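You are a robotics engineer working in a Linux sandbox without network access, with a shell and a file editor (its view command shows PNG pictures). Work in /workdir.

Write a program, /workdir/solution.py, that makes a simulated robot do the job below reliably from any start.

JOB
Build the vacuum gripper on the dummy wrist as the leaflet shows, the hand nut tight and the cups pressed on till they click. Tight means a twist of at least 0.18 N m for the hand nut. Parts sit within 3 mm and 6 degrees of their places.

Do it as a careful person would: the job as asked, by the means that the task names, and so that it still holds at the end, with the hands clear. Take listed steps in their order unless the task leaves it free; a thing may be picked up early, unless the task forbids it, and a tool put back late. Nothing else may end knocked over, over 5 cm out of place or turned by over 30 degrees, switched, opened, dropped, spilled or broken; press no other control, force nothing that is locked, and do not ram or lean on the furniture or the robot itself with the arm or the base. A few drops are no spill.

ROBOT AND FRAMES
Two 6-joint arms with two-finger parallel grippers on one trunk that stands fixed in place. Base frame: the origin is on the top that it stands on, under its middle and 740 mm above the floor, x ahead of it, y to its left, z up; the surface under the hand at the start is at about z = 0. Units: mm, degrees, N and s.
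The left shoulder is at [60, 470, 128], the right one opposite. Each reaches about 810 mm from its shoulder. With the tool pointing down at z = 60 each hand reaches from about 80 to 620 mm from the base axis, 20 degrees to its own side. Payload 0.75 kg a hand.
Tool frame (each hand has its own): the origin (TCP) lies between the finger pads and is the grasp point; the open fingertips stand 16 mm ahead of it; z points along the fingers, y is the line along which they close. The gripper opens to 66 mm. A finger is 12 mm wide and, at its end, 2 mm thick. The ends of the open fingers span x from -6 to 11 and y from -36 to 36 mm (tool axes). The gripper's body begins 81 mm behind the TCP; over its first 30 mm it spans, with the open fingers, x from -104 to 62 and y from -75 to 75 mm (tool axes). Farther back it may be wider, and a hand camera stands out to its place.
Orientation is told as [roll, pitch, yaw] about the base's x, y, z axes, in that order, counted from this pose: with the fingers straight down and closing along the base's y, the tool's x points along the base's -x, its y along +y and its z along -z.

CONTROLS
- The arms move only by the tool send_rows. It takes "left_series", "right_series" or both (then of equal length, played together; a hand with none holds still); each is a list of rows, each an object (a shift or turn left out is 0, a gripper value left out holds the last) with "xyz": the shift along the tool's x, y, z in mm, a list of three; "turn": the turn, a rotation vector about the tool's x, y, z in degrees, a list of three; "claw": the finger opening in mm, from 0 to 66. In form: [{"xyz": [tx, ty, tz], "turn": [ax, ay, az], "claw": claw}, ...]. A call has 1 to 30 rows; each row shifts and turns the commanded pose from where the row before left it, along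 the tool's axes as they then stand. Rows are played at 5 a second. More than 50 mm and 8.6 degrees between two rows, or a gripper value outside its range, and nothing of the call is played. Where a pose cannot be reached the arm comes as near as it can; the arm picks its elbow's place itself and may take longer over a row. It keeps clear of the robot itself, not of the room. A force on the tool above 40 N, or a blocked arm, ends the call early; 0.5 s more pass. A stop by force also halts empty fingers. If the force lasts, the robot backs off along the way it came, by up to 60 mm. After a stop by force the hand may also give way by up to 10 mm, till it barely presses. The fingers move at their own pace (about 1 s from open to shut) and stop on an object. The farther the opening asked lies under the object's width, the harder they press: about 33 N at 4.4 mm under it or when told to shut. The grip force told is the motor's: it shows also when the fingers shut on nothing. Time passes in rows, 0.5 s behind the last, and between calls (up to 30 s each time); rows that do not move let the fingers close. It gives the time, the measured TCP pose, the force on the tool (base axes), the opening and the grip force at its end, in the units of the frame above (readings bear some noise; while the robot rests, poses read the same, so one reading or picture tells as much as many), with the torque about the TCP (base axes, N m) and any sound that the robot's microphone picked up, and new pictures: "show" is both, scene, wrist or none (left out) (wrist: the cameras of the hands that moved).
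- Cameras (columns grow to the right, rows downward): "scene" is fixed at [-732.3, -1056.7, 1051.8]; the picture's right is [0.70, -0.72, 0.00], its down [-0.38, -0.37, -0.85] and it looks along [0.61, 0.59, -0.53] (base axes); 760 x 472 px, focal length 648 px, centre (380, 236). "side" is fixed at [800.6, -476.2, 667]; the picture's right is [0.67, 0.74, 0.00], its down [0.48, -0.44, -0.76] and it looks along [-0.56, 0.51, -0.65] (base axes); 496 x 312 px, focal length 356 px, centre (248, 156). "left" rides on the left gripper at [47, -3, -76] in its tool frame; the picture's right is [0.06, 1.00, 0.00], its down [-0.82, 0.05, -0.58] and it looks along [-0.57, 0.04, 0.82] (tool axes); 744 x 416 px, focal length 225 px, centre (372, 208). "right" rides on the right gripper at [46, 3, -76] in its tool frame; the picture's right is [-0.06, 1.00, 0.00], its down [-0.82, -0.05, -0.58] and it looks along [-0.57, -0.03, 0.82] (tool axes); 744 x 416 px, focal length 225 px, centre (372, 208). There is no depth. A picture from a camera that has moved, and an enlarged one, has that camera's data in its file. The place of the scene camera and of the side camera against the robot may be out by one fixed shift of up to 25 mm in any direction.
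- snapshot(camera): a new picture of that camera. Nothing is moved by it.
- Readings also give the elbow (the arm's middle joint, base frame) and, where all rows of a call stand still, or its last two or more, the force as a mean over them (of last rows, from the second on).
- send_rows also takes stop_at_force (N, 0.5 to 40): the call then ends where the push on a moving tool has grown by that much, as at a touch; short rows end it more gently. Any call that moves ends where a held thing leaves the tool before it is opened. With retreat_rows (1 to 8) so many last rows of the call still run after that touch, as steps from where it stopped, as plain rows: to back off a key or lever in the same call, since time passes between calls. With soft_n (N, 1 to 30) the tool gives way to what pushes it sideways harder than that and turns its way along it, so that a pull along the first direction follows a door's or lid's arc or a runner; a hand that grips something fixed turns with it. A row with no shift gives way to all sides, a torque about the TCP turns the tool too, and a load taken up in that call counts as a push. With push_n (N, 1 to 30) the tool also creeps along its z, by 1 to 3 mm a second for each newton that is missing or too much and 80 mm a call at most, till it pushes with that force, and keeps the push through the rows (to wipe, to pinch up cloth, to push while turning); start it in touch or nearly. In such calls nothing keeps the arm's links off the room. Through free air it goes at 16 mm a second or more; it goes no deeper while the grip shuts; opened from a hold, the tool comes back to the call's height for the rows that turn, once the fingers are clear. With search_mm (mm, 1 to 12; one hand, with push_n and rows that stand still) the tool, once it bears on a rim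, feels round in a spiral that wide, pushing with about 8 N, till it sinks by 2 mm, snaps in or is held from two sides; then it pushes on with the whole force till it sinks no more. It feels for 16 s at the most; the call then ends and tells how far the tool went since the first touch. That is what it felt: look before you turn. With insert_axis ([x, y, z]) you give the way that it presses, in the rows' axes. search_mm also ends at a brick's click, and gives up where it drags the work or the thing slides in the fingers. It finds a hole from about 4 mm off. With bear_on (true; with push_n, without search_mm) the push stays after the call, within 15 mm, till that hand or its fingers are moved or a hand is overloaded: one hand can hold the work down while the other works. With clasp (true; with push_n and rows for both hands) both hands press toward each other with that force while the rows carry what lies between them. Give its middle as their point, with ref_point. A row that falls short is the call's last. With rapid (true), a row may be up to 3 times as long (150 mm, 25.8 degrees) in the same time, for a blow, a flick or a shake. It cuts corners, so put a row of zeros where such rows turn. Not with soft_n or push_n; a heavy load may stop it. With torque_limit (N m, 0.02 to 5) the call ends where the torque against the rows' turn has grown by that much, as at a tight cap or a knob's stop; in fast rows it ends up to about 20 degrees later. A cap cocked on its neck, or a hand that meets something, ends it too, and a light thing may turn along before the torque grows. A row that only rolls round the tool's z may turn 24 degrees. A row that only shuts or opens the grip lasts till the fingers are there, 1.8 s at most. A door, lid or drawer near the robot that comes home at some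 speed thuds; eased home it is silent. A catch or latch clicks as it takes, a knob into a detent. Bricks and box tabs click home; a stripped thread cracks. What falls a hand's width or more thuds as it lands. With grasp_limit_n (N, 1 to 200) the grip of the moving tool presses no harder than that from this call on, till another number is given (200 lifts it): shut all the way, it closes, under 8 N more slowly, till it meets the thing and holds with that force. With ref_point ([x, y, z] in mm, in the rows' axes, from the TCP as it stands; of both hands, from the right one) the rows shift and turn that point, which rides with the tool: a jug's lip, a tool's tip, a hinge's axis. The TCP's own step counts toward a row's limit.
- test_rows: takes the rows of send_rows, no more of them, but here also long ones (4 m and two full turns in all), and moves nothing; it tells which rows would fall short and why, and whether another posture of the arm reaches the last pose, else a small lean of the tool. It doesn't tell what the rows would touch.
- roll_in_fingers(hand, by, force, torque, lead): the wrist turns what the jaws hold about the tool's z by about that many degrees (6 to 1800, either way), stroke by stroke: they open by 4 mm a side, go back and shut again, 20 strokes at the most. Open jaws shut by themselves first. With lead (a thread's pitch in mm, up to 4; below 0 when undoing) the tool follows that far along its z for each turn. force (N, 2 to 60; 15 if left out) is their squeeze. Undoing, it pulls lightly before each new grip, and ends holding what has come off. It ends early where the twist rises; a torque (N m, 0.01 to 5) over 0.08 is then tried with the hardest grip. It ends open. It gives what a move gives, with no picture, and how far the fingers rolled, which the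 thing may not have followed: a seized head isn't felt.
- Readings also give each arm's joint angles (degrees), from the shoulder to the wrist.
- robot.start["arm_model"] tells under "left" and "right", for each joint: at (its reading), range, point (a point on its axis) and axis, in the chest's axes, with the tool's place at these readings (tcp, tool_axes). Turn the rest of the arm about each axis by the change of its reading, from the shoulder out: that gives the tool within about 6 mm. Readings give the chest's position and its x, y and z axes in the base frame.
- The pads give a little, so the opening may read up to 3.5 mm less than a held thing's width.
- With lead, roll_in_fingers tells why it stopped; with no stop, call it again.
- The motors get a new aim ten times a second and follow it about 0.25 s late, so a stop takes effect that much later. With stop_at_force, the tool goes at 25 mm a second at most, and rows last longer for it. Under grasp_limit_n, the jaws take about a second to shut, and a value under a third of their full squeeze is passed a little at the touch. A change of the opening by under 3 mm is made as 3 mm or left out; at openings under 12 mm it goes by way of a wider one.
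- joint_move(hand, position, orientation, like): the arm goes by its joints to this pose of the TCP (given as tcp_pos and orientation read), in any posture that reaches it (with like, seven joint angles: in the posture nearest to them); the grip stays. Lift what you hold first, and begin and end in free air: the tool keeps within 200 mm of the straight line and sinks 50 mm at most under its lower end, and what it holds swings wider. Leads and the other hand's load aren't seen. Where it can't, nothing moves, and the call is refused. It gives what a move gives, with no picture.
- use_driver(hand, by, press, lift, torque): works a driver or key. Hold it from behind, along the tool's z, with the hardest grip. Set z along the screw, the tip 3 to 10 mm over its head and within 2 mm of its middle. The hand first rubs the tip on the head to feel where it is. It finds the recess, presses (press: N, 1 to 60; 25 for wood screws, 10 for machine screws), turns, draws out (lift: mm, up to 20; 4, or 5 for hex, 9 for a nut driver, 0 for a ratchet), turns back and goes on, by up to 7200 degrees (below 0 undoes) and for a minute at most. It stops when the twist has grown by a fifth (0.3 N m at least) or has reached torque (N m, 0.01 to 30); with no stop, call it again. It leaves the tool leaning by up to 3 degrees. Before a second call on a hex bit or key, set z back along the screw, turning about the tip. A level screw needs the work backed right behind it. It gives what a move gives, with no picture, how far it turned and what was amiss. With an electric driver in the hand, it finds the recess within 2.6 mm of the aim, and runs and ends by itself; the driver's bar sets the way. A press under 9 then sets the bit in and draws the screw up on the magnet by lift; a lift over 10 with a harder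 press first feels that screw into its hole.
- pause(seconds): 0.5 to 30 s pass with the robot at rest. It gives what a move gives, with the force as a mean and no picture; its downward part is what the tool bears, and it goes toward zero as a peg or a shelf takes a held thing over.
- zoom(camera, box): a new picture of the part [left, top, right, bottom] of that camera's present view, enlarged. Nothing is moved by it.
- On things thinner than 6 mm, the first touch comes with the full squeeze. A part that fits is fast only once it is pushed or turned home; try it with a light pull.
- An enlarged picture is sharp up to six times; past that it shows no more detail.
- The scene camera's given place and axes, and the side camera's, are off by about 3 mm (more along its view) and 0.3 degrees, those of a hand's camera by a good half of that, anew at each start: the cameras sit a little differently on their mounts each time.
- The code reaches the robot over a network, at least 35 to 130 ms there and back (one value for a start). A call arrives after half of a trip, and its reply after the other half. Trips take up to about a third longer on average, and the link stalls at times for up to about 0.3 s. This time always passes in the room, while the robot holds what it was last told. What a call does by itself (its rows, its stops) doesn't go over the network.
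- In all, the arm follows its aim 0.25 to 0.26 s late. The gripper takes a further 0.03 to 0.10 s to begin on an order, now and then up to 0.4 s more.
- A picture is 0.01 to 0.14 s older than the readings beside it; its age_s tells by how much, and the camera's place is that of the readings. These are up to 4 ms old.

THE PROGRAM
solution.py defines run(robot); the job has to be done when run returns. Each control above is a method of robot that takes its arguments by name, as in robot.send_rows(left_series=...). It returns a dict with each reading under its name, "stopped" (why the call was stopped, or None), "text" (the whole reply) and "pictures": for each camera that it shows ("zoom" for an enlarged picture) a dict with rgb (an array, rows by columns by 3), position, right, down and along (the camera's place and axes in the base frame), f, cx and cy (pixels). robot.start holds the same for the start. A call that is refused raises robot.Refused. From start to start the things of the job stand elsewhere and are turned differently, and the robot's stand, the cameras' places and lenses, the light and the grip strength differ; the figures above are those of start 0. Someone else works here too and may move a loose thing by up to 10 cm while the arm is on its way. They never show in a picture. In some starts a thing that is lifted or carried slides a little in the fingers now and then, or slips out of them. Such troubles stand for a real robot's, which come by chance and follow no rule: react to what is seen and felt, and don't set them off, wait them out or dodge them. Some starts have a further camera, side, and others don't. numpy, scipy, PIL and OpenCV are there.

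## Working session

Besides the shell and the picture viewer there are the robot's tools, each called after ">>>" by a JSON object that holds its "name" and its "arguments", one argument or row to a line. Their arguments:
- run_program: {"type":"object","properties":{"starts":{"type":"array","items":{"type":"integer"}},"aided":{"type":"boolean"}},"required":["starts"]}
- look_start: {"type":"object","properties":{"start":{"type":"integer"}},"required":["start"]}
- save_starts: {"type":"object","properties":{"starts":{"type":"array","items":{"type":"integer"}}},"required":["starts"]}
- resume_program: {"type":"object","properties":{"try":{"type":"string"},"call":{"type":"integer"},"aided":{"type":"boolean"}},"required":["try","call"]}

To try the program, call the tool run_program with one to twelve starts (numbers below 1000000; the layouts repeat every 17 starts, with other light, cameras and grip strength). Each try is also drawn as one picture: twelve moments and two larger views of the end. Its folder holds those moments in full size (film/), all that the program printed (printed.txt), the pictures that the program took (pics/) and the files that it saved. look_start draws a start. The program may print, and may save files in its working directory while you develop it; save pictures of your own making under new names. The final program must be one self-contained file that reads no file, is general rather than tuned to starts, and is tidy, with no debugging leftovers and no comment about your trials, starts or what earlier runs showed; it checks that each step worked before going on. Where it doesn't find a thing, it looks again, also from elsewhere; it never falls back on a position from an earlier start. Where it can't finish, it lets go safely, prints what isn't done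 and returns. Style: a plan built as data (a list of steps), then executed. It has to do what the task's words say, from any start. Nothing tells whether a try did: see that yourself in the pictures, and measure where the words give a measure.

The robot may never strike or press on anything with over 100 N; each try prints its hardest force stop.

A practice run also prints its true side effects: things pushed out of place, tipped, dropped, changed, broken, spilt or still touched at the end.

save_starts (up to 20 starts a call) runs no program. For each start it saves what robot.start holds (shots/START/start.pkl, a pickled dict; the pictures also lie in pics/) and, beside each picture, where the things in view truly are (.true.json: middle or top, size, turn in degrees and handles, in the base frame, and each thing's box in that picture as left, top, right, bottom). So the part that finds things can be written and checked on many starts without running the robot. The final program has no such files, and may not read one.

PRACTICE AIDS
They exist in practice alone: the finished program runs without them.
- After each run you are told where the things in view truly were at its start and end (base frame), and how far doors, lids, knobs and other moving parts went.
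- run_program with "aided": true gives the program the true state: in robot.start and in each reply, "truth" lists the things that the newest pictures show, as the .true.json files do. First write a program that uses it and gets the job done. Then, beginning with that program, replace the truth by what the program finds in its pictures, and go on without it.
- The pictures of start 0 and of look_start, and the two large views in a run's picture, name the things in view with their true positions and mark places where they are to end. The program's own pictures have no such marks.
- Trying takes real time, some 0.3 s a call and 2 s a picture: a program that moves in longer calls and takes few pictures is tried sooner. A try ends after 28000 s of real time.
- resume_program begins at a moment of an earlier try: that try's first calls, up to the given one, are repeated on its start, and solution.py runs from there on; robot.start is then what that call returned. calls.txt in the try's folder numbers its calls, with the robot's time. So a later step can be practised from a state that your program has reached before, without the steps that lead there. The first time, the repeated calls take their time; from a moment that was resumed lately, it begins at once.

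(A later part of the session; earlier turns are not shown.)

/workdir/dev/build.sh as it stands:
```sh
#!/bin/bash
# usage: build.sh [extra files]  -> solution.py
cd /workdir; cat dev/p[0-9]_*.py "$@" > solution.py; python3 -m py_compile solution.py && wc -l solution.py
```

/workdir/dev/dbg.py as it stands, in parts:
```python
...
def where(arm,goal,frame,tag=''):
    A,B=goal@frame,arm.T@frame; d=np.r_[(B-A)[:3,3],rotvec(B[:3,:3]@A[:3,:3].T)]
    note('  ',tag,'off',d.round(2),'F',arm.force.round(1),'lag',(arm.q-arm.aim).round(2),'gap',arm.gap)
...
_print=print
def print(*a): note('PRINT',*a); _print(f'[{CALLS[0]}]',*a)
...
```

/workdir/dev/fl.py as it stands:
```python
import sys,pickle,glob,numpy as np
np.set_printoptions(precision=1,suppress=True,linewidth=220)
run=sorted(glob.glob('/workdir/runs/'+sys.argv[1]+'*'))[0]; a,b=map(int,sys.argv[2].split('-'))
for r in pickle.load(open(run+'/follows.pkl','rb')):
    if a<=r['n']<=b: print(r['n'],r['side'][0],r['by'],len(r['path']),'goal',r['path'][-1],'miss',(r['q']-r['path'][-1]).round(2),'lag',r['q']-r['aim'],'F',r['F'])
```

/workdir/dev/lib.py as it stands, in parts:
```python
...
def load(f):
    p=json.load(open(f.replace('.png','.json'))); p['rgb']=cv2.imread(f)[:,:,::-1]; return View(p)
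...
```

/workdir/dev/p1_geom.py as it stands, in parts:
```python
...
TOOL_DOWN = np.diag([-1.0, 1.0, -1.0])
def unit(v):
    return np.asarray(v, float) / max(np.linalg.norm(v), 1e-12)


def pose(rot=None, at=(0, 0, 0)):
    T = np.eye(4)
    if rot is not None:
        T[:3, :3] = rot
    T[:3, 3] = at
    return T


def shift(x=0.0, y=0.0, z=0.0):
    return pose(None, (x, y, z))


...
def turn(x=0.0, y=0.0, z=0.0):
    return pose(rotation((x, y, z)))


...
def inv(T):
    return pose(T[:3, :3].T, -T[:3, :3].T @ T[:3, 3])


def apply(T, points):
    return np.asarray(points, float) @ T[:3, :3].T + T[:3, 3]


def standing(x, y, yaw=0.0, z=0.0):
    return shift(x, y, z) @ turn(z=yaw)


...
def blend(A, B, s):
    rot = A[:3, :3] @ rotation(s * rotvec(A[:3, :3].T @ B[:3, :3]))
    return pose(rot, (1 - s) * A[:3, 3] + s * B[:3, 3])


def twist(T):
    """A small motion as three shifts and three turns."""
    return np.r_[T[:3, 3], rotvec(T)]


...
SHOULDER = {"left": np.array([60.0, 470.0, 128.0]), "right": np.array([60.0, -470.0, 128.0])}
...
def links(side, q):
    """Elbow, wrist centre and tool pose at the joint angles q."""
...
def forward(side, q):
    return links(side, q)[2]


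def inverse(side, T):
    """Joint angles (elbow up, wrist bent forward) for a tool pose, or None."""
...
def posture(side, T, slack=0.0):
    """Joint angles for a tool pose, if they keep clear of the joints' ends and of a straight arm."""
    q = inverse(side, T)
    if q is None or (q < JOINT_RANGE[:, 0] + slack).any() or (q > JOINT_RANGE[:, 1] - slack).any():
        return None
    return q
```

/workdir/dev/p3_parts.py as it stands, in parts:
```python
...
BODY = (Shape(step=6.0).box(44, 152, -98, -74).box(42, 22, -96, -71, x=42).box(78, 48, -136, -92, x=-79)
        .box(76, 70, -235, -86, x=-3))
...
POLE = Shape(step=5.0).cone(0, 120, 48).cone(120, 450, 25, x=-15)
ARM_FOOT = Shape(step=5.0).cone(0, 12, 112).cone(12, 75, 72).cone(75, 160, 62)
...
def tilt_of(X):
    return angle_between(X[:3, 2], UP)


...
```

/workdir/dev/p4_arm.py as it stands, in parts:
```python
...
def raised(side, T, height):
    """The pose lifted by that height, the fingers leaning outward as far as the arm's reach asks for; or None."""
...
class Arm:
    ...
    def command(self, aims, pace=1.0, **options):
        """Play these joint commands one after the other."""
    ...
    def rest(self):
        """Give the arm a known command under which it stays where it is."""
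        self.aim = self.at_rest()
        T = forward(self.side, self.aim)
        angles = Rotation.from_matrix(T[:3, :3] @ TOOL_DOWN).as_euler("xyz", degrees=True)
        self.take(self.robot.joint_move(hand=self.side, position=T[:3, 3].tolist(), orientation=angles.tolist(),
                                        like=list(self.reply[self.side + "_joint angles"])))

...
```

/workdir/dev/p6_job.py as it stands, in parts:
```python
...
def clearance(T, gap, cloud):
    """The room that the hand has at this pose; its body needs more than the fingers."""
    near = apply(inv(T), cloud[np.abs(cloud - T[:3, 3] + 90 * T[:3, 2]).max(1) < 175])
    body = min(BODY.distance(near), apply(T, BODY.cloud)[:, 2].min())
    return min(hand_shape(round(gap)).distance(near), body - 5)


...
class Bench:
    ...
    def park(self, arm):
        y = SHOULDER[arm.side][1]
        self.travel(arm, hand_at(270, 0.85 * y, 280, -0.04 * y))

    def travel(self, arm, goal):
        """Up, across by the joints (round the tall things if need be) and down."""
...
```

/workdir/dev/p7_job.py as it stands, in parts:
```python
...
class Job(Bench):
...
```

```bash
cd /workdir; cat > dev/t_probe.py <<'E'
def run(robot):
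    import re
    job=Job(robot); rng=np.random.default_rng(1); out=[]
    for arm in job.arms: job.park(arm); arm.rest()
    def rows(arm,poses):
        P=[forward(arm.side,arm.aim)]+poses
        return [dict(xyz=twist(inv(a)@b)[:3].tolist(),turn=twist(inv(a)@b)[3:].tolist()) for a,b in zip(P,P[1:])]
    while len(out)<900:
        arm=job.arms[len(out)%2]; s=SHOULDER[arm.side]; pole=len(out)>=600
        a=rng.uniform(-110,110) if pole else rng.uniform(-30,110)*-np.sign(s[1]); r=rng.uniform(70,200) if pole else rng.uniform(90,230)
        p=(0 if pole else s[:2])+r*np.array([np.cos(np.radians(a)),np.sin(np.radians(a))])
        T=standing(*p,rng.uniform(0,360),rng.choice([10,20,30,60,110,190]))@turn(y=rng.choice([0,0,0,10,20,30]))@pose(TOOL_DOWN)
        q=posture(arm.side,T)
        if q is None: continue
        top=raised(arm.side,T,200-T[2,3])
        if top is None: continue
        qt=inverse(arm.side,top)
        poses=[forward(arm.side,arm.aim+(qt-arm.aim)*k/5) for k in range(1,6)]+[blend(top,T,.5),T]
        try: txt=robot.test_rows(**{arm.side+'_series':rows(arm,poses)})['text']
        except robot.Refused as e: txt='REF '+str(e)
        out.append((arm.side,T,q,pole,txt))
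    pickle.dump(out,open('probe.pkl','wb'))
E
dev/build.sh dev/dbg.py dev/t_probe.py
```

```text
1866 solution.py
```

>>> {"name": "run_program", "arguments": {
  "starts": [218]
}}

```text
start 218: the program ran to its end; ended at 37 s after 904 calls; force stops 0; side effects: none; picture: runs/031_start218/film.png
truly, at the start (base frame, mm): wrist adapter middle [287.0, -211.0, 8.0], turned -141.0 degrees; vacuum manifold middle [285.0, 127.0, 11.0], turned 111.0 degrees; cup stem middle [339.0, -47.0, 26.0], turned 110.0 degrees; cup stem middle [335.0, -326.0, 26.0], turned 32.0 degrees; cup stem middle [130.0, -363.0, 26.0], turned -156.0 degrees; cup stem middle [182.0, -278.0, 26.0], turned -89.0 degrees; clamp strip middle [136.0, 206.0, 18.0], turned -100.0 degrees; hand nut middle [13.0, -207.0, 9.0], turned -162.0 degrees; suction cup middle [187.0, 11.0, 12.0], turned -108.0 degrees; suction cup middle [285.0, -57.0, 12.0], turned -73.0 degrees; suction cup middle [91.0, -190.0, 12.0], turned -104.0 degrees; suction cup middle [83.0, -131.0, 12.0], turned -118.0 degrees; leaflet middle [518.0, -188.0, 133.0], turned -103.0 degrees; stem holder middle [255.0, -355.0, 9.0], turned -90.0 degrees; strip rest middle [136.0, 206.0, 7.0], turned -100.0 degrees
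truly, at the end (base frame, mm): wrist adapter middle [287.0, -211.0, 8.0], turned -141.0 degrees; vacuum manifold middle [285.0, 127.0, 11.0], turned 111.0 degrees; cup stem middle [339.0, -47.0, 26.0], turned 110.0 degrees; cup stem middle [335.0, -326.0, 26.0], turned 32.0 degrees; cup stem middle [130.0, -363.0, 26.0], turned -156.0 degrees; cup stem middle [182.0, -278.0, 26.0], turned -89.0 degrees; clamp strip middle [136.0, 206.0, 18.0], turned -100.0 degrees; hand nut middle [13.0, -207.0, 9.0], turned -162.0 degrees; suction cup middle [187.0, 11.0, 12.0], turned -108.0 degrees; suction cup middle [285.0, -57.0, 12.0], turned -73.0 degrees; suction cup middle [91.0, -190.0, 12.0], turned -104.0 degrees; suction cup middle [83.0, -131.0, 12.0], turned -118.0 degrees; stem holder middle [255.0, -355.0, 9.0], turned -90.0 degrees; strip rest middle [136.0, 206.0, 7.0], turned -100.0 degrees; leaflet middle [518.0, -188.0, 133.0], turned -103.0 degrees
```

```bash
cd /workdir; cat > dev/y4.py <<'E'
from dev.st import *
import re,collections
D=pickle.load(open('runs/031_start218/probe.pkl','rb'))
print(collections.Counter((d[3],re.sub(r'[-\d.]+','',(re.search(r'\(row \d+: ([^;]*)',d[4]) or [0,d[4][:40]])[1])) for d in D))
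rows=[]
for side,T,q,pole,txt in D:
    bad='fall short' in txt and '7 (' in txt or ': row 7' in txt
    if 'fall short' in txt and not bad: continue
    m=re.search(r'short by ([\d.]+)',txt)
    c=np.zeros(2) if pole else SHOULDER[side][:2]
    cloud=apply(np.eye(4),POLE.cloud) if pole else apply(shift(*c),ARM_FOOT.cloud)
    body=apply(T,BODY.cloud); rr=np.hypot(*(body[:,:2]-c).T)
    rows.append((pole,bad,clearance(T,44,cloud),T[2,3],np.hypot(*(T[:2,3]-c)),q[2],q[4],q[5],rr.min(),body[rr.argmin(),2],180-tilt_of(T),q[1]))
R=np.array(rows,float)
for pole in (0,1):
    S=R[R[:,0]==pole]
    for lo,hi in((-99,0),(0,5),(5,10),(10,15),(15,20),(20,25),(25,30),(30,40),(40,60),(60,2000)):
        m=(S[:,2]>=lo)&(S[:,2]<hi); print(pole,lo,hi,m.sum(),int(S[m,1].sum()))
    b=S[(S[:,1]==1)&(S[:,2]>12)]; print(b[np.argsort(-b[:,2])][:25,2:].round(0))
E
dev/py dev/y4.py
```

```text
Counter({(False, 'every row is in reach'): 374, (False, "the arm would meet the robot's body"): 226, (True, 'every row is in reach'): 215, (True, "the arm would meet the robot's body"): 85})
0 -99 0 175 155
0 0 5 37 30
0 5 10 23 16
0 10 15 19 9
0 15 20 41 10
0 20 25 30 5
0 25 30 28 1
0 30 40 58 0
0 40 60 97 0
0 60 2000 92 0
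[[  29.   20.  171.  154.   45.   41.  112.  118.    0.  -19.]
 [  24.   30.  178.  152.   48.  -65.  101.  128.    0.  -20.]
 [  24.   30.  172.  153.   48.   81.   93.  128.    0.  -21.]
 [  24.   20.  172.  150.   51.  -39.  112.   97.   10.  -14.]
 [  24.   60.  127.  145.   76.   17.  105.  153.   30.  -13.]
 [  20.   60.  162.  147.   66.   42.   97.  137.   20.  -19.]
 [  19.   20.  179.  152.   45.   71.  100.  118.    0.  -17.]
 [  19.   30.  183.  154.   49.   69.   96.  115.   20.  -19.]
 [  18.   20.  172.  154.   45.  -84.   95.  118.    0.  -19.]
 [  18.   10.  159.  157.   43.   23.   97.  106.    0.  -20.]
 [  18.   20.  168.  152.   49.   54.   94.   97.   10.  -16.]
 [  17.   10.  169.  149.   57.   32.  103.   85.   30.   -3.]
 [  17.   60.  160.  151.   58.   94.   84.  158.    0.  -29.]
 [  16.   10.  170.  152.   47.   46.  102.   87.   10.  -13.]
 [  15.   20.  180.  161.   37.   97.   85.  227.   20.  -24.]
 [  15.   30.  173.  154.   56.   46.   92.  108.   30.  -14.]
 [  15.   30.  163.  154.   49.   62.   87.  128.    0.  -23.]
 [  14.   20.  169.  154.   45. -121.   95.  118.    0.  -20.]
 [  13.   30.  163.  158.   45. -115.   85.  123.   10.  -28.]
 [  13.   20.  158.  156.   46.  -57.   85.  118.    0.  -22.]]
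1 -99 0 134 79
1 0 5 14 3
1 5 10 16 2
1 10 15 22 1
1 15 20 13 0
1 20 25 14 0
1 25 30 13 0
1 30 40 22 0
1 40 60 37 0
1 60 2000 15 0
[]
```

```bash
cd /workdir; cat >> dev/y4.py <<'E'
print('----')
S=[(d,('fall short' in d[4])) for d in D if not d[3] and ('fall short' not in d[4] or '7 (' in d[4] or ': row 7' in d[4])]
cl=np.array([clearance(d[1],44,apply(shift(*SHOULDER[d[0]][:2]),ARM_FOOT.cloud)) for d,b in S]); bad=np.array([b for d,b in S]); ok=cl>=1
for top in (100,120,140,160,180,220):
    r=np.array([ (lambda B: np.hypot(np.hypot(*(B[:,:2]-SHOULDER[d[0]][:2]).T),np.maximum(B[:,2]-top,0)).min())(apply(d[1],BODY.cloud)) for d,b in S])
    R=r[bad&ok].max(); print(top,R.round(0),'lost',(ok&~bad&(r<=R)).sum(),'of',(ok&~bad).sum(),np.sort(r[bad&ok])[-6:].round(0))
for d,b in S:
    if b and clearance(d[1],44,apply(shift(*SHOULDER[d[0]][:2]),ARM_FOOT.cloud))>15: print(d[2].round(0),d[4][28:110])
E
dev/py dev/y4.py | sed -n '/----/,$p'
```

```text
----
100 118.0 lost 93 of 353 [106. 108. 112. 112. 113. 118.]
120 112.0 lost 97 of 353 [103. 106. 106. 110. 112. 112.]
140 112.0 lost 108 of 353 [103. 106. 106. 106. 112. 112.]
160 112.0 lost 125 of 353 [103. 105. 106. 106. 112. 112.]
180 112.0 lost 143 of 353 [103. 105. 106. 106. 112. 112.]
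220 112.0 lost 171 of 353 [103. 105. 106. 106. 112. 112.]
[ 29. -19. 154.   0.  45.  41.]  row 7 (row 7: the arm would meet the robot's body; short by 13.0 mm and 0.0 degre
[-61. -19. 154.   0.  45. -84.] row 7 (row 7: the arm would meet the robot's body; short by 12.0 mm and 0.0 degree
[-29.  -3. 149.  28.  57.  32.]  row 7 (row 7: the arm would meet the robot's body; short by 34.0 mm and 0.0 degre
[-48. -19. 147.  17.  66.  42.]  row 7 (row 7: the arm would meet the robot's body; short by 22.0 mm and 0.0 degre
[ -8. -16. 152.  12.  49.  54.] row 7 (row 7: the arm would meet the robot's body; short by 15.0 mm and 0.0 degree
[-19. -13. 145.  11.  76.  17.]  row 7 (row 7: the arm would meet the robot's body; short by 42.0 mm and 0.0 degre
[-38. -24. 161.  30.  37.  97.]  row 7 (row 7: the arm would meet the robot's body; short by 30.0 mm and 0.0 degre
[-61. -19. 154.  27.  49.  69.] row 7 (row 7: the arm would meet the robot's body; short by 20.0 mm and 0.0 degree
[-103.  -29.  151.    0.   58.   94.] row 7 (row 7: the arm would meet the robot's body; short by 16.0 mm and 0.0 degree
[ 10. -14. 154.  35.  56.  46.]  row 7 (row 7: the arm would meet the robot's body; short by 37.0 mm and 0.0 degre
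[-49. -14. 150.  -9.  51. -39.] row 7 (row 7: the arm would meet the robot's body; short by 17.0 mm and 0.0 degree
[  9. -20. 152.   0.  48. -65.] row 7 (row 7: the arm would meet the robot's body; short by 9.0 mm and 0.0 degrees
[-24. -17. 152.   0.  45.  71.]  row 7 (row 7: the arm would meet the robot's body; short by 28.0 mm and 0.0 degre
[ 10. -21. 153.   0.  48.  81.]  row 7 (row 7: the arm would meet the robot's body; short by 21.0 mm and 0.0 degre
[-26. -13. 152.  11.  47.  46.]  row 7 (row 7: the arm would meet the robot's body; short by 51.0 mm and 0.0 degre
[ 85. -20. 157.   0.  43.  23.]  row 7 (row 7: the arm would meet the robot's body; short by 4.0 mm and 0.0 degree
```

```bash
cd /workdir; sed -i 's/precision=1/precision=2/' dev/fl.py; dev/py dev/fl.py 029_start209 370-384 | cut -c1-200; echo; dev/py dev/fl.py 029_start204 466-476| cut -c1-200; cat > dev/y5.py <<'E'
from dev.st import *
import collections
out=collections.defaultdict(list)
for run in ('029_start204','029_start209','029_start210'):
    for r in pickle.load(open('runs/'+run+'/follows.pkl','rb')):
        if r['F'][2]>8: continue
        d=(forward(r['side'],r['q'])-forward(r['side'],r['path'][-1]))[:3,3]
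        out[r['by'],r['free']].append(np.r_[np.hypot(*d[:2]),d[2]])
for k,a in out.items():
    a=np.array(a); print(k,len(a),'xy',np.percentile(a[:,0],[50,90,100]),'z',np.percentile(a[:,1],[0,5,50,95,100]))
E
dev/py dev/y5.py
```

```text
370 r travel 13 goal [68.34 38.1  45.5  -1.9  97.7  -6.79] miss [-0.01  0.16 -0.09  0.11  0.04 -0.02] lag [-0.02  2.05  0.06  0.08  0.2   0.03] F [3.9 9.6 2.4]
373 r slide 1 goal [68.27 38.79 44.46 -1.55 98.61 -6.93] miss [ 0.    0.06 -0.18 -0.11  0.18  0.05] lag [ 0.11  0.39  0.95 -0.07 -0.16  0.09] F [-3.7 -8.4 -2.4]
374 r sink 2 goal [68.27 38.57 46.01 -1.55 97.28 -6.93] miss [-0.04  0.26 -0.43 -0.01  0.35  0.05] lag [ 0.06  2.17 -0.32 -0.04  0.56  0.12] F [2.7 9.6 1.9]
375 r sink 1 goal [68.27 38.42 47.22 -1.55 96.21 -6.94] miss [-0.04  0.29 -0.02 -0.03  0.11  0.1 ] lag [-0.05  2.2  -0.17 -0.06  0.53  0.17] F [ 3.8 10.4  2.1]
376 r sink 1 goal [68.27 38.34 48.04 -1.55 95.47 -6.94] miss [-0.04  0.27 -0.28 -0.01  0.19  0.12] lag [-0.05  2.35 -0.45 -0.04  0.68  0.19] F [ 4.3 10.   2.1]
377 r sink 1 goal [68.27 38.26 49.15 -1.55 94.45 -6.95] miss [-0.05 -0.03  0.06  0.02 -0.06  0.15] lag [-0.06  2.22 -0.27 -0.01  0.54  0.22] F [3.3 9.6 2.4]
378 r sink 1 goal [68.27 38.2  50.02 -1.55 93.63 -6.95] miss [-0.07 -0.06 -0.23  0.04  0.07  0.05] lag [-0.08  2.19 -0.56  0.01  0.67  0.13] F [3.8 9.2 1.2]
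379 r sink 1 goal [68.27 38.11 50.47 -1.55 93.2  -6.96] miss [-0.03  0.   -0.44  0.04  0.29  0.11] lag [-0.04  2.25 -0.77  0.08  0.89  0.18] F [3.3 8.9 2. ]
380 r sink 2 goal [68.27 38.08 51.47 -1.55 92.22 -6.96] miss [-0.02 -0.64  0.52  0.02 -0.63  0.17] lag [-0.03  1.61  0.19  0.05 -0.03  0.24] F [2.6 8.9 2.9]
381 r sink 1 goal [68.27 37.41 51.48 -1.55 92.21 -6.96] miss [-0.02 -0.17  0.02  0.02  0.07  0.15] lag [-0.03  2.07  0.9   0.05 -0.03  0.22] F [ 0.8  2.1 -2.8]
382 r sink 2 goal [68.27 37.21 51.41 -1.55 92.29 -6.96] miss [-0.05 -0.11 -0.31  0.05  0.24  0.12] lag [-0.06  2.13  0.56  0.08  0.22  0.19] F [-0.5 -0.5 -2.4]

466 l travel 10 goal [-76.43  52.47  38.17   1.25  85.47 120.03] miss [-0.15 -1.06  1.81 -0.03 -0.93  0.2 ] lag [-0.12  1.22  1.93  0.05 -0.68  0.07] F [ 2.2 -9.9  0.1]
469 l take 5 goal [-76.26  57.36  34.1    0.9   87.89 120.25] miss [ 0.18 -0.74  0.97  0.02 -0.58  0.05] lag [-0.15 -0.    1.09  0.08 -0.69  0.08] F [-0.3 -0.2  1.9]
470 l sink 2 goal [-76.26  57.45  35.07   0.9   86.83 120.25] miss [ 0.17 -0.5   0.54  0.04 -0.75  0.03] lag [ 0.15 -0.12  1.64  0.11 -0.86  0.06] F [0.1 1.3 1.7]
471 l sink 2 goal [-76.26  57.53  35.68   0.9   86.14 120.25] miss [ 0.15 -0.    1.27  0.04 -0.   -0.03] lag [ 0.13  0.08  1.39  0.11 -0.49  0.  ] F [-2.   9.3  0.1]
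472 l settle 2 goal [-76.11  57.53  36.94   0.53  84.77 120.41] miss [ 0.01 -0.04  0.16  0.08  0.27  0.14] lag [ 0.14  0.04  1.55  0.15 -0.2   0.12] F [-0.2  2.9  3.9]
473 l settle 2 goal [-76.09  57.49  37.11   0.49  84.62 120.45] miss [-0.04  0.06 -0.13  0.1   0.28  0.07] lag [ 0.11  0.1   1.42  0.22 -0.03  0.12] F [-1.6  7.5  0.5]
475 l rise 4 goal [-76.15  57.27  34.67   0.61  87.12 120.49] miss [ 0.02 -0.06  0.24 -0.31 -0.12 -0.03] lag [ 0.11  2.05  1.35 -0.07 -0.5   0.06] F [ 0.1 -1.9 -2.8]
476 l travel 13 goal [-59.01  21.18  75.36   0.82  82.51  32.56] miss [ 0.05  0.45 -0.38  0.09  0.44 -0.02] lag [-0.18  0.16  0.1   0.05  0.3   0.03] F [-0.4 -1.2  2.4]
('travel', True) 176 xy [1.18 2.42 4.68] z [-6.07 -2.67  0.1   3.6  11.76]
('take', True) 44 xy [1.   2.07 4.9 ] z [-2.73 -2.19  0.09  2.7   4.58]
('sink', True) 214 xy [0.75 1.56 5.13] z [-6.61 -2.04 -0.15  1.75  4.43]
('rise', False) 94 xy [0.79 1.53 2.99] z [-4.7  -2.94 -0.15  3.22  5.51]
('sink', False) 169 xy [0.68 1.17 2.66] z [-3.33 -0.87  0.79  3.28  4.1 ]
('settle', True) 24 xy [0.88 1.59 2.23] z [-3.04 -2.61 -0.49  0.12  0.35]
('slide', True) 55 xy [1.23 2.09 3.64] z [-3.63 -2.17  0.17  2.42  6.06]
('slide', False) 2 xy [0.52 0.6  0.62] z [-5.79 -5.75 -5.4  -5.04 -5.  ]
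```

```bash
cd /workdir; cat dev/plot.py; cat > dev/y6.py <<'E'
from dev.st import *
import collections
R=[]
for k,run in enumerate(('029_start204','029_start209','029_start210','029_start218')):
    for r in pickle.load(open('runs/'+run+'/follows.pkl','rb')):
        if r['F'][2]>7 or np.abs(r['q']-r['path'][-1]).max()>2.5 or (k==3 and r['n']>238): continue
        P=np.vstack([r['q0'],r['path']]); way=np.zeros(6); run_=np.zeros(6)
        for a,b in zip(P,P[1:]):
            m=np.abs(b-a)>0.02; w=np.where(m,np.sign(b-a),way); run_=np.where(w==way,run_,0)+np.abs(b-a); way=w
        e,w,T=links(r['side'],r['q']); s=SHOULDER[r['side']]; out=unit((w-s)*(1,1,0))
        R.append(dict(k=k,side=r['side'],lag=r['q']-r['aim'],way=way,run=run_,moved=r['q']-r['q0'],re=(e-s)@out,rw=(w-s)@out,rt=(T[:3,3]-s)@out,q=r['q'],by=r['by'],miss=r['q']-r['path'][-1]))
pickle.dump(R,open('/tmp/R.pkl','wb'))
for j in (1,2,4):
  for w in (1,-1):
    S=[r for r in R if r['way'][j]==w and (r['run'][j]>0.8)]
    y=np.array([r['lag'][j] for r in S]); g=np.array([r['k']*2+(r['side']=='left') for r in S])
    def fit(cols,name):
        A=np.c_[np.array(cols).T,np.eye(8)[g]] if cols else np.eye(8)[g]; c=np.linalg.lstsq(A,y,rcond=None)[0]; print('  j',j,'way',w,len(y),name,'rms %.2f'%(y-A@c).std(),c.round(2))
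    re,rw,rt,q3=(np.array([r[k] if k!='q' else r[k][2] for r in S]) for k in('re','rw','rt','q'))
    print('j',j,w,'miss rms',np.std([r['miss'][j] for r in S]).round(2))
    fit([],'const'); fit([(rw-400)/100],'rw'); fit([(rw-400)/100,(rw-re-250)/100,(rt-rw)/100],'rw,fore,tool'); fit([(rw-400)/100,(rw-re-250)/100,(rt-rw)/100,1/np.sin(np.radians(q3-11.2))-1],'+sing')
E
dev/py dev/y6.py
```

```text
import numpy as np,cv2
def plot(series,w=600,h=280,title=''):
    "series: list of (x,y,colour,line)"
    im=np.full((h,w,3),255,np.uint8)
    X=np.concatenate([np.asarray(s[0],float) for s in series]);Y=np.concatenate([np.asarray(s[1],float) for s in series])
    x0,x1,y0,y1=np.nanmin(X),np.nanmax(X)+1e-9,np.nanmin(Y),np.nanmax(Y)+1e-9
    f=lambda x,y:(int(40+(x-x0)/(x1-x0)*(w-50)),int(h-20-(y-y0)/(y1-y0)*(h-40)))
    st=10**np.floor(np.log10((y1-y0)/2)); st=st*2 if (y1-y0)/st>10 else st
    for y in np.arange(np.ceil(y0/st)*st,y1,st):
        cv2.line(im,f(x0,y),f(x1,y),(220,220,220)); cv2.putText(im,f'{y:.3g}' if abs(y)>1e-9 else '0',(0,f(x0,y)[1]+4),0,.35,(0,0,0))
    cv2.putText(im,f'{title}  x:{x0:.3g}..{x1:.3g}',(45,12),0,.45,(0,0,0))
    for x,y,c,l in series:
        p=[f(a,b) for a,b in zip(x,y) if np.isfinite(b)]
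        for q in p: cv2.circle(im,q,2,c,-1)
        if l: cv2.polylines(im,[np.array(p)],False,c)
    return im
j 1 1 miss rms 0.31
  j 1 way 1 185 const rms 0.27 [ 0.53  0.16  0.06  0.25 -0.05  0.16  0.42  0.2 ]
  j 1 way 1 185 rw rms 0.23 [0.15 0.47 0.1  0.07 0.22 0.   0.06 0.45 0.18]
  j 1 way 1 185 rw,fore,tool rms 0.23 [ 0.16 -0.02  0.02  0.47  0.1   0.08  0.23  0.01  0.06  0.46  0.17]
  j 1 way 1 185 +sing rms 0.22 [ 0.18 -0.04  0.03 -0.13  0.49  0.14  0.11  0.29  0.04  0.17  0.48  0.21]
j 1 -1 miss rms 0.28
  j 1 way -1 162 const rms 0.54 [1.56 1.51 1.22 1.59 1.18 1.01 1.65 1.48]
  j 1 way -1 162 rw rms 0.24 [0.43 1.66 1.55 1.39 1.79 1.38 1.57 1.85 1.71]
  j 1 way -1 162 rw,fore,tool rms 0.23 [ 0.44 -0.32  0.16  1.77  1.65  1.5   1.9   1.49  1.71  1.95  1.79]
  j 1 way -1 162 +sing rms 0.22 [ 0.48 -0.33  0.17 -0.29  1.83  1.72  1.56  1.97  1.54  1.77  2.    1.87]
j 2 1 miss rms 0.36
  j 2 way 1 365 const rms 0.35 [ 0.08  0.14  0.11  0.04  0.15  0.13 -0.29 -0.  ]
  j 2 way 1 365 rw rms 0.35 [-0.    0.08  0.14  0.11  0.04  0.15  0.13 -0.29 -0.  ]
  j 2 way 1 365 rw,fore,tool rms 0.35 [ 0.01 -0.07  0.1   0.09  0.16  0.13  0.05  0.18  0.15 -0.27 -0.02]
  j 2 way 1 365 +sing rms 0.35 [ 0.01 -0.07  0.1  -0.02  0.1   0.16  0.14  0.06  0.18  0.15 -0.27 -0.01]
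j 2 -1 miss rms 0.38
  j 2 way -1 157 const rms 0.36 [0.96 0.95 1.13 0.98 1.17 1.22 0.58 0.88]
  j 2 way -1 157 rw rms 0.35 [0.05 0.92 0.91 1.13 0.94 1.16 1.19 0.59 0.85]
  j 2 way -1 157 rw,fore,tool rms 0.35 [ 0.05 -0.    0.08  0.92  0.91  1.13  0.94  1.16  1.17  0.58  0.82]
  j 2 way -1 157 +sing rms 0.35 [0.03 0.03 0.08 0.05 0.91 0.89 1.11 0.91 1.15 1.12 0.57 0.79]
j 4 1 miss rms 0.28
  j 4 way 1 186 const rms 0.24 [-0.62 -0.23 -0.27 -0.29 -0.26 -0.39 -0.13  0.08]
  j 4 way 1 186 rw rms 0.24 [-0.01 -0.62 -0.23 -0.27 -0.29 -0.26 -0.39 -0.13  0.07]
  j 4 way 1 186 rw,fore,tool rms 0.24 [-0.01 -0.12  0.18 -0.59 -0.19 -0.23 -0.26 -0.21 -0.34 -0.09  0.08]
  j 4 way 1 186 +sing rms 0.24 [-0.01 -0.12  0.18 -0.   -0.59 -0.19 -0.23 -0.26 -0.21 -0.34 -0.09  0.08]
j 4 -1 miss rms 0.29
  j 4 way -1 429 const rms 0.28 [-0.    0.26  0.2   0.34  0.28  0.03  0.4   0.41]
  j 4 way -1 429 rw rms 0.28 [-0.02  0.01  0.27  0.2   0.36  0.28  0.03  0.4   0.42]
  j 4 way -1 429 rw,fore,tool rms 0.28 [-0.06  0.23  0.03 -0.05  0.21  0.14  0.29  0.21 -0.08  0.33  0.35]
  j 4 way -1 429 +sing rms 0.28 [-0.06  0.24  0.03  0.03 -0.06  0.2   0.14  0.28  0.21 -0.1   0.32  0.34]
```

```bash
cd /workdir; cat > dev/t_probe.py <<'E'
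def run(robot):
    job=Job(robot)
    for arm in job.arms: job.park(arm); arm.rest()
    arm=job.arms[1]
    def show(tag):
        j=np.array(arm.reply['right_joint angles']); _print(tag,'aim',arm.aim[[1,2,4]].round(2),'lag',(arm.q-arm.aim)[[1,2,4]].round(2),'joints',j[[1,3,5]],'q',arm.q[[1,2,4]].round(2))
    for extra in (0,3):
        job.travel(arm,forward('right',np.array([68.,33,40,0,107,0]))); show('travel')
        for k in range(9):
            aim=arm.aim+np.array([0,0,0.6,0,-0.6,0]); arm.command([aim]*(1+extra)); show('step%d'%extra)
        for k in range(2): arm.command([aim]); show('still')
E
dev/build.sh dev/dbg.py dev/t_probe.py
```

```text
1855 solution.py
```

>>> {"name": "run_program", "arguments": {
  "starts": [209]
}}

```text
start 209: the program ran to its end; ended at 36 s after 28 calls; force stops 0; side effects: none; picture: runs/032_start209/film.png
truly, at the start (base frame, mm): wrist adapter middle [281.0, 91.0, 8.0], turned -130.0 degrees; vacuum manifold middle [415.0, 215.0, 11.0], turned -173.0 degrees; cup stem middle [364.0, -239.0, 26.0], turned 131.0 degrees; cup stem middle [373.0, -173.0, 26.0], turned -24.0 degrees; cup stem middle [217.0, -397.0, 26.0], turned -146.0 degrees; cup stem middle [242.0, -236.0, 26.0], turned -59.0 degrees; clamp strip middle [215.0, 268.0, 18.0], turned -78.0 degrees; hand nut middle [278.0, -177.0, 9.0], turned 131.0 degrees; suction cup middle [378.0, 1.0, 12.0], turned -52.0 degrees; suction cup middle [396.0, -374.0, 12.0], turned -140.0 degrees; suction cup middle [85.0, -214.0, 12.0], turned 32.0 degrees; suction cup middle [384.0, -113.0, 12.0], turned 74.0 degrees; stem holder middle [305.0, -305.0, 9.0], turned -90.0 degrees; leaflet middle [564.0, -157.0, 133.0], turned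 -86.0 degrees; strip rest middle [215.0, 268.0, 7.0], turned -78.0 degrees
truly, at the end (base frame, mm): wrist adapter middle [281.0, 91.0, 8.0], turned -130.0 degrees; vacuum manifold middle [415.0, 215.0, 11.0], turned -173.0 degrees; cup stem middle [364.0, -239.0, 26.0], turned 131.0 degrees; cup stem middle [373.0, -173.0, 26.0], turned -24.0 degrees; cup stem middle [217.0, -397.0, 26.0], turned -146.0 degrees; cup stem middle [242.0, -236.0, 26.0], turned -59.0 degrees; clamp strip middle [215.0, 268.0, 18.0], turned -78.0 degrees; hand nut middle [278.0, -177.0, 9.0], turned 131.0 degrees; suction cup middle [378.0, 1.0, 12.0], turned -52.0 degrees; suction cup middle [396.0, -374.0, 12.0], turned -140.0 degrees; suction cup middle [85.0, -214.0, 12.0], turned 32.0 degrees; suction cup middle [384.0, -113.0, 12.0], turned 74.0 degrees; strip rest middle [215.0, 268.0, 7.0], turned -78.0 degrees; leaflet middle [564.0, -157.0, 133.0], turned -86.0 degrees; stem holder middle [305.0, -305.0, 9.0], turned -90.0 degrees
9.98 107.03]
step0 aim [ 32.34  39.93 106.34] lag [ 0.72 -0.39  0.56] joints [ 33.   39.6 106.9] q [ 33.06  39.54 106.9 ]
step0 aim [ 32.34  40.53 105.74] lag [ 0.69 -0.48  0.58] joints [ 33.   40.1 106.3] q [ 33.03  40.05 106.32]
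step0 aim [ 32.34  41.13 105.14] lag [ 0.66 -0.36  0.5 ] joints [ 33.   40.8 105.7] q [ 33.    40.76 105.64]
step0 aim [ 32.34  41.73 104.54] lag [ 0.57 -0.07  0.3 ] joints [ 33.   41.5 105. ] q [ 32.91  41.66 104.84]
step0 aim [ 32.34  42.33 103.94] lag [ 0.68 -0.35  0.47] joints [ 33.   42.  104.4] q [ 33.02  41.98 104.4 ]
step0 aim [ 32.34  42.93 103.34] lag [ 0.62 -0.27  0.43] joints [ 33.   42.6 103.8] q [ 32.96  42.66 103.77]
step0 aim [ 32.34  43.53 102.74] lag [ 0.6  -0.18  0.37] joints [ 33.   43.4 103.1] q [ 32.94  43.35 103.11]
step0 aim [ 32.34  44.13 102.14] lag [ 0.53 -0.14  0.3 ] joints [ 33.   43.8 102.6] q [ 32.87  43.99 102.44]
step0 aim [ 32.34  44.73 101.54] lag [0.48 0.08 0.23] joints [ 32.9  44.6 101.9] q [ 32.83  44.81 101.77]
still aim [ 32.34  44.73 101.54] lag [ 0.59 -0.06  0.36] joints [ 33.   44.6 101.9] q [ 32.93  44.67 101.9 ]
still aim [ 32.34  44.73 101.54] lag [0.56 0.04 0.29] joints [ 33.   44.7 101.9] q [ 32.9   44.77 101.83]
travel aim [ 32.46  39.34 106.92] lag [ 0.44  1.22 -0.39] joints [ 32.9  40.5 106.6] q [ 32.91  40.56 106.53]
step3 aim [ 32.46  39.94 106.32] lag [0.54 0.44 0.3 ] joints [ 33.   40.5 106.6] q [ 33.    40.38 106.62]
step3 aim [ 32.46  40.54 105.72] lag [ 0.57 -0.1   0.2 ] joints [ 32.9  40.6 105.9] q [ 33.03  40.45 105.92]
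step3 aim [ 32.46  41.14 105.12] lag [ 0.44 -0.18  0.31] joints [ 33.   40.9 105.5] q [ 32.91  40.97 105.43]
step3 aim [ 32.46  41.74 104.52] lag [ 0.52 -0.08  0.13] joints [ 33.   41.7 104.7] q [ 32.98  41.67 104.65]
step3 aim [ 32.46  42.34 103.92] lag [0.43 0.01 0.13] joints [ 33.   42.3 104.1] q [ 32.89  42.35 104.05]
step3 aim [ 32.46  42.94 103.32] lag [ 0.48 -0.16  0.25] joints [ 33.   42.8 103.6] q [ 32.94  42.79 103.57]
step3 aim [ 32.46  43.54 102.72] lag [ 0.47 -0.04  0.14] joints [ 33.   43.5 102.9] q [ 32.93  43.51 102.86]
step3 aim [ 32.46  44.14 102.12] lag [ 0.48 -0.29  0.29] joints [ 33.   43.8 102.5] q [ 32.94  43.85 102.41]
step3 aim [ 32.46  44.74 101.52] lag [0.53 0.08 0.17] joints [ 33.   44.9 101.7] q [ 32.99  44.82 101.69]
still aim [ 32.46  44.74 101.52] lag [0.51 0.14 0.12] joints [ 33.   44.9 101.7] q [ 32.97  44.88 101.64]
still aim [ 32.46  44.74 101.52] lag [0.5  0.17 0.1 ] joints [ 33.   44.9 101.7] q [ 32.97  44.91 101.62]
```

```bash
cd /workdir; cat > dev/y7.py <<'E'
from dev.st import *
from scipy.optimize import minimize
R=pickle.load(open('/tmp/R.pkl','rb'))
def sim(j,f0,b0,same,other,clip,sl=(0,0),sing=0,detail=False):
    err=[];tags=[]
    for k in range(4):
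      for side in('left','right'):
        L=np.array([f0,b0])
        for r in R:
            if r['k']!=k or r['side']!=side: continue
            w=r['way'][j]
            if w==0 or r['moved'][j]*w<0.04 and r['run'][j]<3: continue
            i=0 if w>0 else 1; e=r['lag'][j]-(L[i]+sl[i]*(r['rw']-400)/100)
            err.append(e); tags.append((r['by'],r['q'][2]))
            m=np.clip(e,-clip,clip); L[i]+=same*m; L[1-i]+=other*m
    err=np.array(err)
    if detail: return err,tags
    return np.sqrt((err**2).mean())
for j,p in ((0,(-.17,.15)),(1,(.3,1.6)),(2,(.1,.75)),(3,(-.15,.15)),(4,(0,.15)),(5,(-.1,.2))):
    sl=(0.3,0.45) if j==1 else (0,0)
    print(j,'now %.3f'%sim(j,*p,.6,.2,.6,sl),end=' ')
    o=minimize(lambda x:sim(j,x[0],x[1],x[2],x[3],1.5,x[4:] if j==1 else (0,0)),[*p,.5,.4]+([.3,.45] if j==1 else []),method='Nelder-Mead',options=dict(maxiter=300,xatol=.01,fatol=.001))
    print('best %.3f'%o.fun,o.x.round(2),[round(sim(j,*o.x[:2],a,b,1.5,o.x[4:] if j==1 else (0,0)),3) for a,b in((.3,.2),(.5,.4),(.6,.5),(.7,.6))])
    if j==2:
        e,t=sim(j,*o.x[:4],1.5,detail=True); q3=np.array([a[1] for a in t])
        for lo,hi in((24,40),(40,50),(50,70),(70,100),(100,170)): m=(q3>=lo)&(q3<hi); print('    q3',lo,hi,m.sum(),e[m].mean().round(2),e[m].std().round(2))
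E
dev/py dev/y7.py
```

```text
0 now 0.182 best 0.179 [-0.09  0.2   0.36  0.23] [np.float64(0.179), np.float64(0.181), np.float64(0.183), np.float64(0.187)]
1 now 0.214 best 0.191 [0.25 1.62 0.42 0.36 0.15 0.43] [np.float64(0.193), np.float64(0.192), np.float64(0.193), np.float64(0.195)]
2 now 0.326 best 0.312 [0.1  0.97 0.27 0.25] [np.float64(0.314), np.float64(0.318), np.float64(0.323), np.float64(0.33)]
    q3 24 40 36 0.13 0.75
    q3 40 50 79 0.04 0.39
    q3 50 70 163 0.01 0.32
    q3 70 100 338 -0.01 0.25
    q3 100 170 231 -0.03 0.22
3 now 0.191 best 0.178 [-0.13  0.14  0.21 -0.02] [np.float64(0.183), np.float64(0.193), np.float64(0.199), np.float64(0.206)]
4 now 0.270 best 0.260 [-0.01  0.45  0.3   0.29] [np.float64(0.26), np.float64(0.263), np.float64(0.267), np.float64(0.273)]
5 now 0.244 best 0.233 [-0.04  0.18  0.17  0.18] [np.float64(0.235), np.float64(0.242), np.float64(0.246), np.float64(0.253)]
```

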